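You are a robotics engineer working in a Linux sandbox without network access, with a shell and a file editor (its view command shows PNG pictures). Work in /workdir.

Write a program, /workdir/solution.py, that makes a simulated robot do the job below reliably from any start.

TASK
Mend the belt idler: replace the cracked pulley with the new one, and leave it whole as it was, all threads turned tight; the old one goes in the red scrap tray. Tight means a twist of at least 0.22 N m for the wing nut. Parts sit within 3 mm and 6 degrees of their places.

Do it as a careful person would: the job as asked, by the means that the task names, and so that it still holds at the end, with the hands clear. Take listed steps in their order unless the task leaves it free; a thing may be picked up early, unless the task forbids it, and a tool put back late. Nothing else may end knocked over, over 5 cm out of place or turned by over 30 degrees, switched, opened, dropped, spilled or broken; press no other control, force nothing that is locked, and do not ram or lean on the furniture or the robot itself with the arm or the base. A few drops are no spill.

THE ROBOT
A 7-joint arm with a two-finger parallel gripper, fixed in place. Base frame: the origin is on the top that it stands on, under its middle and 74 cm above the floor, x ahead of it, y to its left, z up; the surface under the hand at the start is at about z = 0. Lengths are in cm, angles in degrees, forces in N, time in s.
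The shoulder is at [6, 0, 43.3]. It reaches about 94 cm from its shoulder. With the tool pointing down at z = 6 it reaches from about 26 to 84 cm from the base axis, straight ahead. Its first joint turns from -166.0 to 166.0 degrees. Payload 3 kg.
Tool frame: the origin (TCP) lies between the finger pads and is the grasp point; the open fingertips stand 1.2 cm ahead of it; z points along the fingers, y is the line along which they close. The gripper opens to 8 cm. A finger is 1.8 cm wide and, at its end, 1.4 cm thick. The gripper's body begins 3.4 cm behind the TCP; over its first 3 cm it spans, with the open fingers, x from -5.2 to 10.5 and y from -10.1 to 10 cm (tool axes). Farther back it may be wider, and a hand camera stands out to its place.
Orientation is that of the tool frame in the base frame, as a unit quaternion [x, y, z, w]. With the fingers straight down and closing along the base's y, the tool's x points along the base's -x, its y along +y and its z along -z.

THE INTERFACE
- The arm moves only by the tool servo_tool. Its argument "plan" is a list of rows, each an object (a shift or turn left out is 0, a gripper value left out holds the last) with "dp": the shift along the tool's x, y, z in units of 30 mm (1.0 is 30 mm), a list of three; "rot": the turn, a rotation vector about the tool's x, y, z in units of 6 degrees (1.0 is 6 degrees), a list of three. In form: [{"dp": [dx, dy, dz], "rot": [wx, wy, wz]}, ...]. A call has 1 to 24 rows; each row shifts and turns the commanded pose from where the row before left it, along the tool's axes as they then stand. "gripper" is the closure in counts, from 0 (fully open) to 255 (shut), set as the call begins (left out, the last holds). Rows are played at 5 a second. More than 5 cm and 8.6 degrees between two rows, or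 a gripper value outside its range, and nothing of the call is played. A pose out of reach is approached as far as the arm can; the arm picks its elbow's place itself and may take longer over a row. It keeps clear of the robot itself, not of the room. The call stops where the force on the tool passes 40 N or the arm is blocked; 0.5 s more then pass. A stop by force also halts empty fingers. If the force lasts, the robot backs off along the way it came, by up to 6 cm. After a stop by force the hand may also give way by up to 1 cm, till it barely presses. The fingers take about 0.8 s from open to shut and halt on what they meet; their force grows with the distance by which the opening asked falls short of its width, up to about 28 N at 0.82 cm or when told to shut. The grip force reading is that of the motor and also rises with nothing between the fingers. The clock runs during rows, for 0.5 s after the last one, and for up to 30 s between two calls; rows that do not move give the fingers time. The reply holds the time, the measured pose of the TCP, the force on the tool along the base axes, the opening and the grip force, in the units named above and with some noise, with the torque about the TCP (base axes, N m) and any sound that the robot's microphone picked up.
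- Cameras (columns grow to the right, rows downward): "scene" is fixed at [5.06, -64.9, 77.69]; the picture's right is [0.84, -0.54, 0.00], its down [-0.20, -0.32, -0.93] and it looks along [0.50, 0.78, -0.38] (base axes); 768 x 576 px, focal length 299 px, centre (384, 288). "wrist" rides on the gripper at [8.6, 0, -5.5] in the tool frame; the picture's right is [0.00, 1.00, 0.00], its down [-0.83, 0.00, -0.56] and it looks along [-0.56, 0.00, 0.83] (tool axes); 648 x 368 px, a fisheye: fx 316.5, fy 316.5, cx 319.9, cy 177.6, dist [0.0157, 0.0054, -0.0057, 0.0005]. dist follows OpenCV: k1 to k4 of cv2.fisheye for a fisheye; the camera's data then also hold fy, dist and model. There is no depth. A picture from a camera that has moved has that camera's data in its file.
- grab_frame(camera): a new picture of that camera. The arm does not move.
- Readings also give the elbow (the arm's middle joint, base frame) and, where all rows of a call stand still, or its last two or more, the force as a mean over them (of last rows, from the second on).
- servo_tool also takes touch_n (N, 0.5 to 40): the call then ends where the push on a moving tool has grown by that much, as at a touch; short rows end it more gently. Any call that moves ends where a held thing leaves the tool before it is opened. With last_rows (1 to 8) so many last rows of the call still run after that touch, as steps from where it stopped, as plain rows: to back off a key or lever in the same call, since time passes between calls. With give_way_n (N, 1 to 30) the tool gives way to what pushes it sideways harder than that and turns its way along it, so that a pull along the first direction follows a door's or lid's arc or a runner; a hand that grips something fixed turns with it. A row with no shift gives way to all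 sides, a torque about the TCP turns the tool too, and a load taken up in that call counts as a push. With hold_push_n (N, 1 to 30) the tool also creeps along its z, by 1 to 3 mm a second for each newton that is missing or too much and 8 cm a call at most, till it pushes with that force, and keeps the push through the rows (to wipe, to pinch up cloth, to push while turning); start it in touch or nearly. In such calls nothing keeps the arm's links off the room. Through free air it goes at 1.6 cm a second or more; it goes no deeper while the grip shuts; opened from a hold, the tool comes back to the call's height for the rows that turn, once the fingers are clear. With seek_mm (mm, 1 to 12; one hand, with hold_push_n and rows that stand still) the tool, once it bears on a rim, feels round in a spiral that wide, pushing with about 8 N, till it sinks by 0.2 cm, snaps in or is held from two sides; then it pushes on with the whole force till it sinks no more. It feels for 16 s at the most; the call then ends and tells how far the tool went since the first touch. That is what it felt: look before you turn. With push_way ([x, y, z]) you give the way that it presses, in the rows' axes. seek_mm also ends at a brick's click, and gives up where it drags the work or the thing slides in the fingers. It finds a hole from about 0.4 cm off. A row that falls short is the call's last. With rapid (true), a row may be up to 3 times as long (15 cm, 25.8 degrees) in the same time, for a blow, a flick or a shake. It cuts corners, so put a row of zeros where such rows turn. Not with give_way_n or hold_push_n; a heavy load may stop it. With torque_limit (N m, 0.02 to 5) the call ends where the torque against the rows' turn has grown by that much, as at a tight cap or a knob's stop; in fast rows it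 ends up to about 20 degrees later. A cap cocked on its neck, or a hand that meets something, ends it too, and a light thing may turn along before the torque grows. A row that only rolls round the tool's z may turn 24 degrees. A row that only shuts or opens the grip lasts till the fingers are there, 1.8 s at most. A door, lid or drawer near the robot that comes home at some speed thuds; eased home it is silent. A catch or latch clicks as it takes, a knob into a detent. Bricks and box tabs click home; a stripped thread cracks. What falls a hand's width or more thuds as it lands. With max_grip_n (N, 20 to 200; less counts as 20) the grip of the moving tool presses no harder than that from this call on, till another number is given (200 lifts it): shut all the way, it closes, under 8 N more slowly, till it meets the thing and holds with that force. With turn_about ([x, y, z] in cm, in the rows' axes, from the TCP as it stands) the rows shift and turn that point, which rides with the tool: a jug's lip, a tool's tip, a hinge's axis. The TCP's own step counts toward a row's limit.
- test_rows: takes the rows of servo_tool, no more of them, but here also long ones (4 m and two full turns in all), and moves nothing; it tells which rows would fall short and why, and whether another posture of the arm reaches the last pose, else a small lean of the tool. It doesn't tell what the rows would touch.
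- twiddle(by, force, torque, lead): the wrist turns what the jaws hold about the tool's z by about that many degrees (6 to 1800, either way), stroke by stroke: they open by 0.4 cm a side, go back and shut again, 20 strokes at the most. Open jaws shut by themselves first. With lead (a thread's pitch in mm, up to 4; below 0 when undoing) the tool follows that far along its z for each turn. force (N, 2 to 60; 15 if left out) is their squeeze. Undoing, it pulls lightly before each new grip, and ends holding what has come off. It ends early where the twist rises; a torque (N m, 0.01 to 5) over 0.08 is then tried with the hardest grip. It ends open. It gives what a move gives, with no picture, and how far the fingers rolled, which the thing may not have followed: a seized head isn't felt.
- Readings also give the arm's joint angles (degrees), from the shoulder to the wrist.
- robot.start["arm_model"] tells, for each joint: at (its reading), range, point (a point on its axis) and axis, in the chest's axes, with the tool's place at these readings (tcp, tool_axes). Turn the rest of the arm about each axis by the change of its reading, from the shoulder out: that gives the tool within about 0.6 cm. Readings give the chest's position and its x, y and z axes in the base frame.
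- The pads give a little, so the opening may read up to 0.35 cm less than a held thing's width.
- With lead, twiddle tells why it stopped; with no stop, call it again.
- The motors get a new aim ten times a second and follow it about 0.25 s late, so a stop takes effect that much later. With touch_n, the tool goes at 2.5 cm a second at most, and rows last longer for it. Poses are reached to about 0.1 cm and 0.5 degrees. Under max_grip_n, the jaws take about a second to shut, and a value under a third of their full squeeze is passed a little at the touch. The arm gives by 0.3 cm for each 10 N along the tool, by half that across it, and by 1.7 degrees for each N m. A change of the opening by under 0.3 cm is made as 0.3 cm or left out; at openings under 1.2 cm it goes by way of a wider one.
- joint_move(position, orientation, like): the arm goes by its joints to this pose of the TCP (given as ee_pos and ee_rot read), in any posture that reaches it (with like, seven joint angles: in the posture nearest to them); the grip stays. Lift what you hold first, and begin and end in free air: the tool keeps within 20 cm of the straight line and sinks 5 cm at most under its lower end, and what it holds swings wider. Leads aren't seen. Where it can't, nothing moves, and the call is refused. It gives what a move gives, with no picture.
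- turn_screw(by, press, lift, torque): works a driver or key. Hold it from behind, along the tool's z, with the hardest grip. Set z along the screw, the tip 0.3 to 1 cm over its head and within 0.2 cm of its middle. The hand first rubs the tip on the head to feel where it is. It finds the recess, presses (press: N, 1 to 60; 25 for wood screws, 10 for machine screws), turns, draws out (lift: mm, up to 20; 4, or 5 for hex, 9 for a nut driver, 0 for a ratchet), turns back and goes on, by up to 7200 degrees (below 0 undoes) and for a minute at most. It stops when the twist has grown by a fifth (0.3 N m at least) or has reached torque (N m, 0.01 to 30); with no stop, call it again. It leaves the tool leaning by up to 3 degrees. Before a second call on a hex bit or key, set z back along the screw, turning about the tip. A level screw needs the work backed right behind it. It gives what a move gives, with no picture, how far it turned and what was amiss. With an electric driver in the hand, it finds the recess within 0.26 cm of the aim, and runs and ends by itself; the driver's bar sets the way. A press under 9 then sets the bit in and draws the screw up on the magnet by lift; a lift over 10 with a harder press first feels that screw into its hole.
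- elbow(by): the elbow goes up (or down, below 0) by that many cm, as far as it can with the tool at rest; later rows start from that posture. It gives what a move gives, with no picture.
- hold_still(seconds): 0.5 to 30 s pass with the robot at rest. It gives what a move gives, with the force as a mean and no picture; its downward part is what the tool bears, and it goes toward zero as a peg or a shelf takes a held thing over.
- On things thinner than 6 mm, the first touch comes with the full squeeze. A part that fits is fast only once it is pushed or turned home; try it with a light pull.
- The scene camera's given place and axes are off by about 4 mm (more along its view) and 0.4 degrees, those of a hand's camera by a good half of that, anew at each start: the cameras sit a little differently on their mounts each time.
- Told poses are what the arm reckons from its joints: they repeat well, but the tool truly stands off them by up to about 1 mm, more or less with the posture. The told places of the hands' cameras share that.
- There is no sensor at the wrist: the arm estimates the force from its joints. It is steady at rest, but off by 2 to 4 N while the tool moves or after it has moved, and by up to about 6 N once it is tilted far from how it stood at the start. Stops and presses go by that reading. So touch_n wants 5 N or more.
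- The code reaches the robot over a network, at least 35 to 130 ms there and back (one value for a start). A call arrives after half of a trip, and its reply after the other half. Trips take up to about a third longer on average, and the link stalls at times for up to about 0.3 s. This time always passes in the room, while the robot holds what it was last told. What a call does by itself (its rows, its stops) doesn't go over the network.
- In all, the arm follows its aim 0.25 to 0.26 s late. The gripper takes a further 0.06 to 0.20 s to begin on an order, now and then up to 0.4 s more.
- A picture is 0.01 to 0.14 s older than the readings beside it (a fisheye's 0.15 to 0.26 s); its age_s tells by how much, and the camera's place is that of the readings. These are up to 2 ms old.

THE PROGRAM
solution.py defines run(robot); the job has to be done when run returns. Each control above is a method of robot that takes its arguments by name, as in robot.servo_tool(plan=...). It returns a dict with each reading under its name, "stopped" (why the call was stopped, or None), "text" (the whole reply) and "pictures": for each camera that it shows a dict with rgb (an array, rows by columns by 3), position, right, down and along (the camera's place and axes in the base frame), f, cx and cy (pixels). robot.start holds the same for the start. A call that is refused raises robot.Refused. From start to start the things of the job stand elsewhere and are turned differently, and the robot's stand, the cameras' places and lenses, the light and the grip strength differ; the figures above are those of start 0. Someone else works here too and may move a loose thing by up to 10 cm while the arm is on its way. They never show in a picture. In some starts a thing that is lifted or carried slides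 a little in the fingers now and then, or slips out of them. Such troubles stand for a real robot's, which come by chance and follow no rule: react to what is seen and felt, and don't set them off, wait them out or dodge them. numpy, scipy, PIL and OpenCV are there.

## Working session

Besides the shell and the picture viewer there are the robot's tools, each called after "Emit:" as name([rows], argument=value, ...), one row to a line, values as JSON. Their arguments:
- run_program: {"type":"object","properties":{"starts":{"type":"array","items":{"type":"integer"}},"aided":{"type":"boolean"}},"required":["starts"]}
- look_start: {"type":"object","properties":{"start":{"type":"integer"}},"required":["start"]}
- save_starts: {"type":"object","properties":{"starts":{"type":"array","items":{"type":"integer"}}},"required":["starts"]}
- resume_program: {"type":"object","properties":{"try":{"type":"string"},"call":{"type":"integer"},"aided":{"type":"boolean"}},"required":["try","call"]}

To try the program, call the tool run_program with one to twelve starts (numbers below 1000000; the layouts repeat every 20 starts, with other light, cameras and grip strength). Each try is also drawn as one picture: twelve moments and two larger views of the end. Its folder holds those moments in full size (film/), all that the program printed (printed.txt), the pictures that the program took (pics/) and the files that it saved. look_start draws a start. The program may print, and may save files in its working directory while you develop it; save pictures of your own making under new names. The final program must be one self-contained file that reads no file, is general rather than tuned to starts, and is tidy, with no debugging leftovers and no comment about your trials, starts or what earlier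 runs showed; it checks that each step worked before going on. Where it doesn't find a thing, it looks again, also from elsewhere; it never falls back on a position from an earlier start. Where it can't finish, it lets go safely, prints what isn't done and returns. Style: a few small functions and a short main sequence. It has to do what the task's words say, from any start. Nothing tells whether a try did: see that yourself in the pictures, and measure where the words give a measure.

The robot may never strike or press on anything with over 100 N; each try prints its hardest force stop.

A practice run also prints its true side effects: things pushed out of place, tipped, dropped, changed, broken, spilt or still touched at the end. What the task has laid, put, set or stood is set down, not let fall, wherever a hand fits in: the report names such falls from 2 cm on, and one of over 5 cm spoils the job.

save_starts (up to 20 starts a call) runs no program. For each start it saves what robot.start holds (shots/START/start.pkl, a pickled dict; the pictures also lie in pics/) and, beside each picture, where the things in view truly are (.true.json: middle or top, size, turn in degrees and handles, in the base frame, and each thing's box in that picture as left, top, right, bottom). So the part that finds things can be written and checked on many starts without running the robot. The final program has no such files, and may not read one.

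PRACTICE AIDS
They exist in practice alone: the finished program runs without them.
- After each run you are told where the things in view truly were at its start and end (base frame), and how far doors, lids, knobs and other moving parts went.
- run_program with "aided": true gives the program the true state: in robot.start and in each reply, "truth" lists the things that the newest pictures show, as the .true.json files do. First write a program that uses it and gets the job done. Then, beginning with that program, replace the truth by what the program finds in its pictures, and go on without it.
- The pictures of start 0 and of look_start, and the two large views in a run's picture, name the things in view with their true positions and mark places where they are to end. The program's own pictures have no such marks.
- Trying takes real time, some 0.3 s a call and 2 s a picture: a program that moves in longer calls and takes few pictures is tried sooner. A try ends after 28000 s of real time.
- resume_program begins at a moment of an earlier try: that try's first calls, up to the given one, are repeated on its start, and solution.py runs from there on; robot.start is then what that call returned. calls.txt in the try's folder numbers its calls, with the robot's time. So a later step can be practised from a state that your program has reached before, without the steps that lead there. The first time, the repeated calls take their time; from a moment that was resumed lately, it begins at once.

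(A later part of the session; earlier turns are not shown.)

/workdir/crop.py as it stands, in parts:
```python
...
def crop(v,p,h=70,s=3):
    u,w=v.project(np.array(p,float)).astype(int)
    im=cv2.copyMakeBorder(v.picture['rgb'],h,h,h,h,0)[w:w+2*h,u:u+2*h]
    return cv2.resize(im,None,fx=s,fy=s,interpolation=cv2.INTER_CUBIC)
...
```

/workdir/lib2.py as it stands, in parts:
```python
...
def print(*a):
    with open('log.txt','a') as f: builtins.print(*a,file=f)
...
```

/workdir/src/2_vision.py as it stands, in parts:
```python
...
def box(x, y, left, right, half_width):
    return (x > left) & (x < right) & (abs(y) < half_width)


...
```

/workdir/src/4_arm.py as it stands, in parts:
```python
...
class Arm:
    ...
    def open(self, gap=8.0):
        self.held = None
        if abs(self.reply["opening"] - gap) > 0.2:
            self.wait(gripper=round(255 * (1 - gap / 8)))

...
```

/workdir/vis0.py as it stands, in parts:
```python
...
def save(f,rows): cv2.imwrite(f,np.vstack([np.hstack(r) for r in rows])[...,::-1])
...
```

View /workdir/runs/065_start228/film.png

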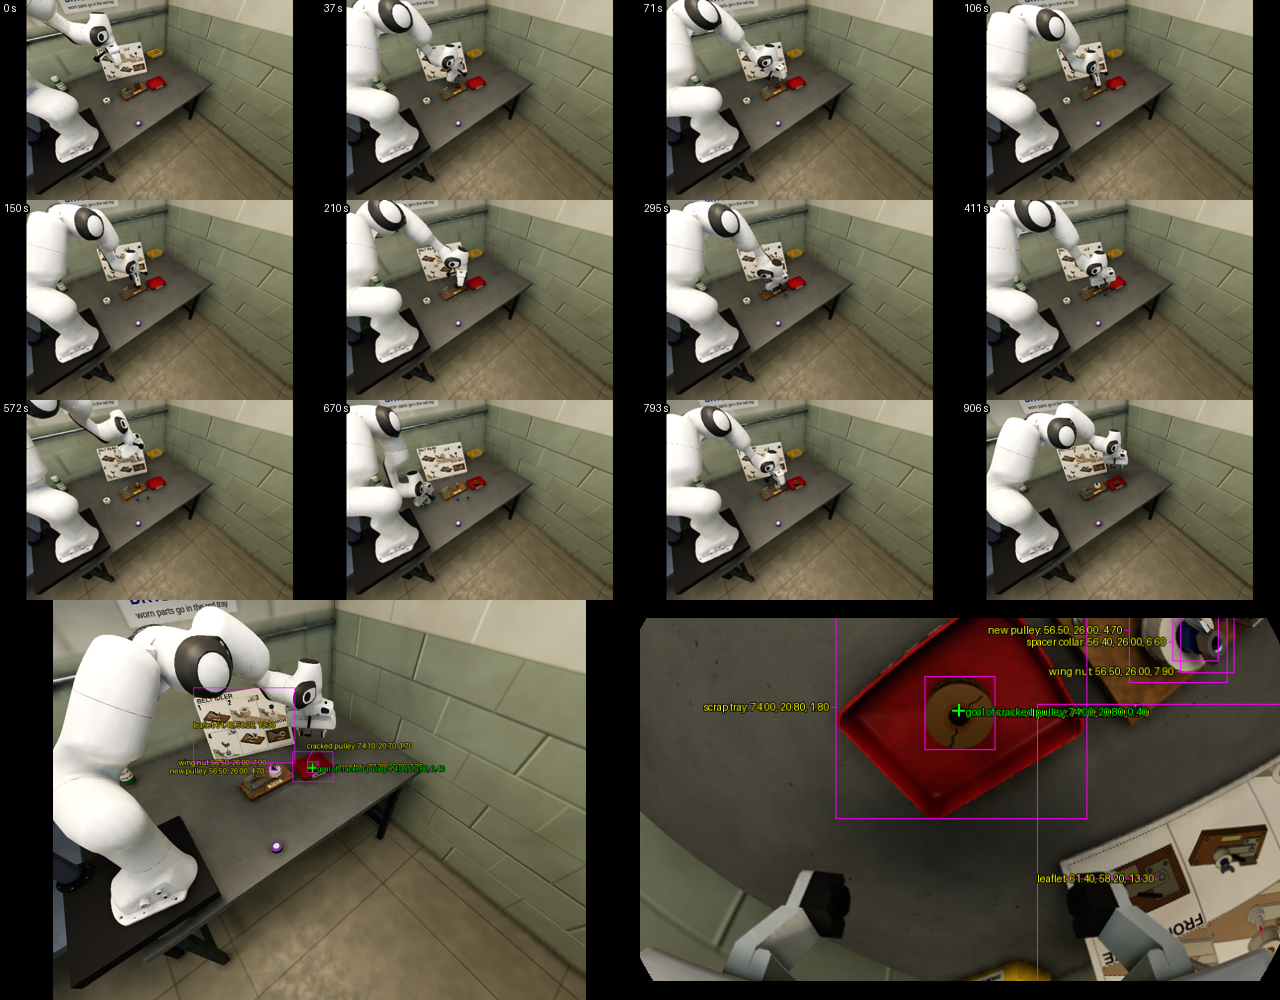

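View /workdir/runs/065_start227/film.png

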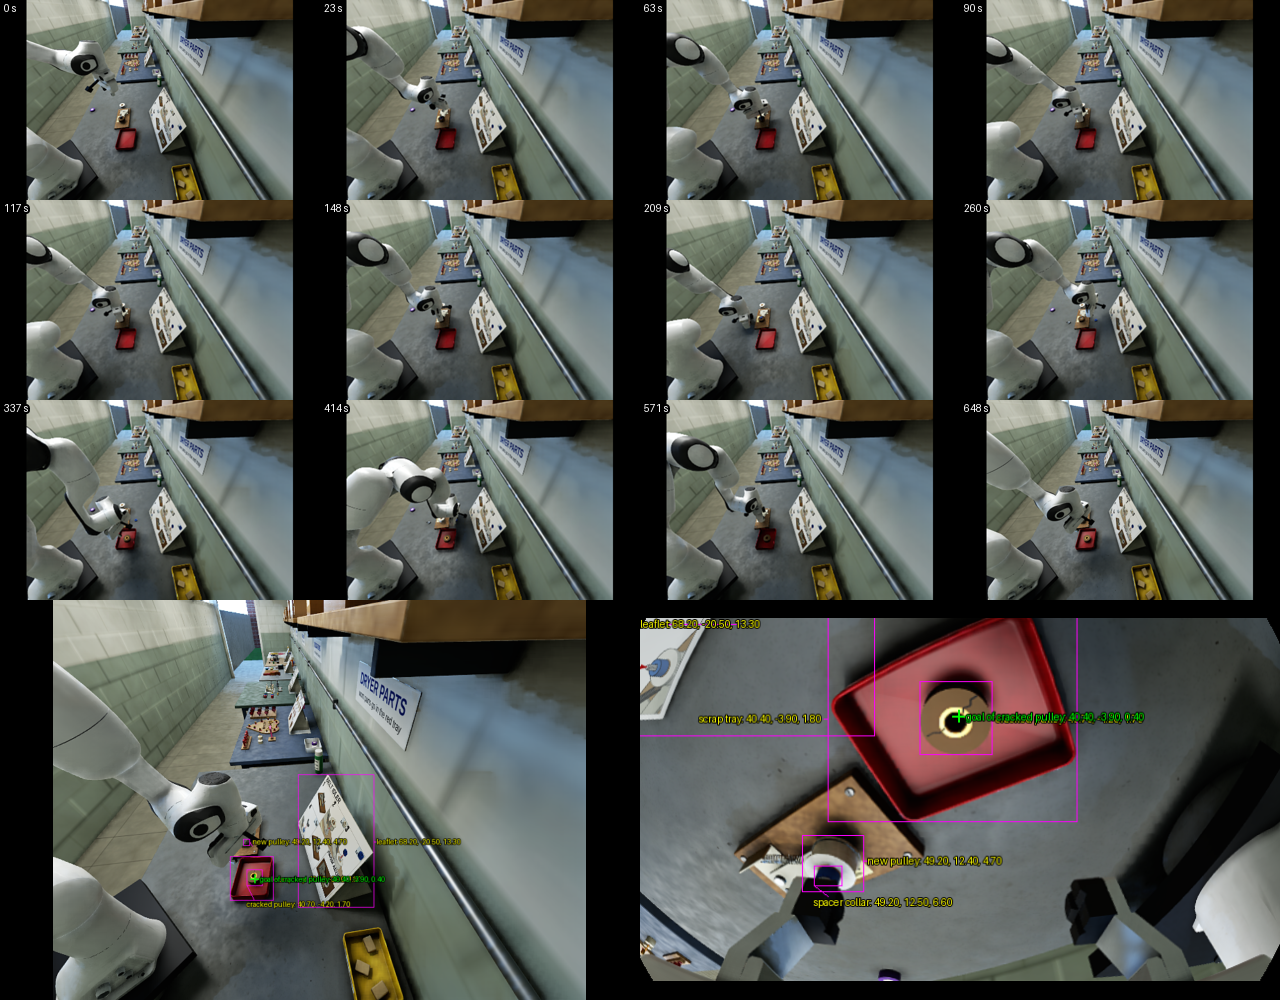

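```bash
cd /workdir && ls runs/065_start228/pics/*wrist.png | xargs -n1 basename | tr '\n' ' '; echo; cat crop.py; python - <<'E'
from PIL import Image, ImageDraw
import glob,os
def sheet(files,out,cols=4,box=(124,60,524,368)):
    w,h=box[2]-box[0],box[3]-box[1]
    S=Image.new('RGB',(cols*w,((len(files)+cols-1)//cols)*h))
    for i,f in enumerate(files):
        im=Image.open(f).convert('RGB').crop(box); ImageDraw.Draw(im).text((4,4),os.path.basename(f),fill=(255,255,0))
        S.paste(im,(i%cols*w,i//cols*h))
    S.save(out)
fs=sorted(glob.glob('runs/065_start228/pics/*wrist.png'))
fs=[f for f in fs if int(os.path.basename(f)[:3])>=59]
sheet(fs[:12],'a1.png'); sheet(fs[12:24],'a2.png'); sheet(fs[24:],'a3.png')
print(len(fs))
sheet(['runs/065_start227/pics/368_wrist.png','runs/065_start227/pics/455_wrist.png'],'a4.png',2)
E
```

```text
000_wrist.png 003_wrist.png 007_wrist.png 011_wrist.png 014_wrist.png 018_wrist.png 021_wrist.png 027_wrist.png 032_wrist.png 037_wrist.png 042_wrist.png 047_wrist.png 052_wrist.png 059_wrist.png 168_wrist.png 174_wrist.png 182_wrist.png 190_wrist.png 221_wrist.png 227_wrist.png 241_wrist.png 246_wrist.png 254_wrist.png 261_wrist.png 287_wrist.png 315_wrist.png 339_wrist.png 345_wrist.png 369_wrist.png 375_wrist.png 382_wrist.png 413_wrist.png 416_wrist.png 419_wrist.png 422_wrist.png 426_wrist.png 433_wrist.png 452_wrist.png 460_wrist.png 469_wrist.png 475_wrist.png 481_wrist.png 499_wrist.png 504_wrist.png 511_wrist.png 533_wrist.png 538_wrist.png 544_wrist.png 567_wrist.png 637_wrist.png 643_wrist.png 650_wrist.png 
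import sys,pickle,numpy as np,cv2
from PIL import Image
exec(open('src/1_head.py').read()+open('src/2_vision.py').read())
def load(run,n):
    d=pickle.load(open(f'runs/{run}/v{n}.pkl','rb')); return View(d['pic'],d['mount'])
def crop(v,p,h=70,s=3):
    u,w=v.project(np.array(p,float)).astype(int)
    im=cv2.copyMakeBorder(v.picture['rgb'],h,h,h,h,0)[w:w+2*h,u:u+2*h]
    return cv2.resize(im,None,fx=s,fy=s,interpolation=cv2.INTER_CUBIC)
def sheet(ims,cols=4,out='pics/a.png'):
    while len(ims)%cols: ims.append(ims[0]*0)
    Image.fromarray(np.vstack([np.hstack(ims[i:i+cols]) for i in range(0,len(ims),cols)])).save(out)
39
```

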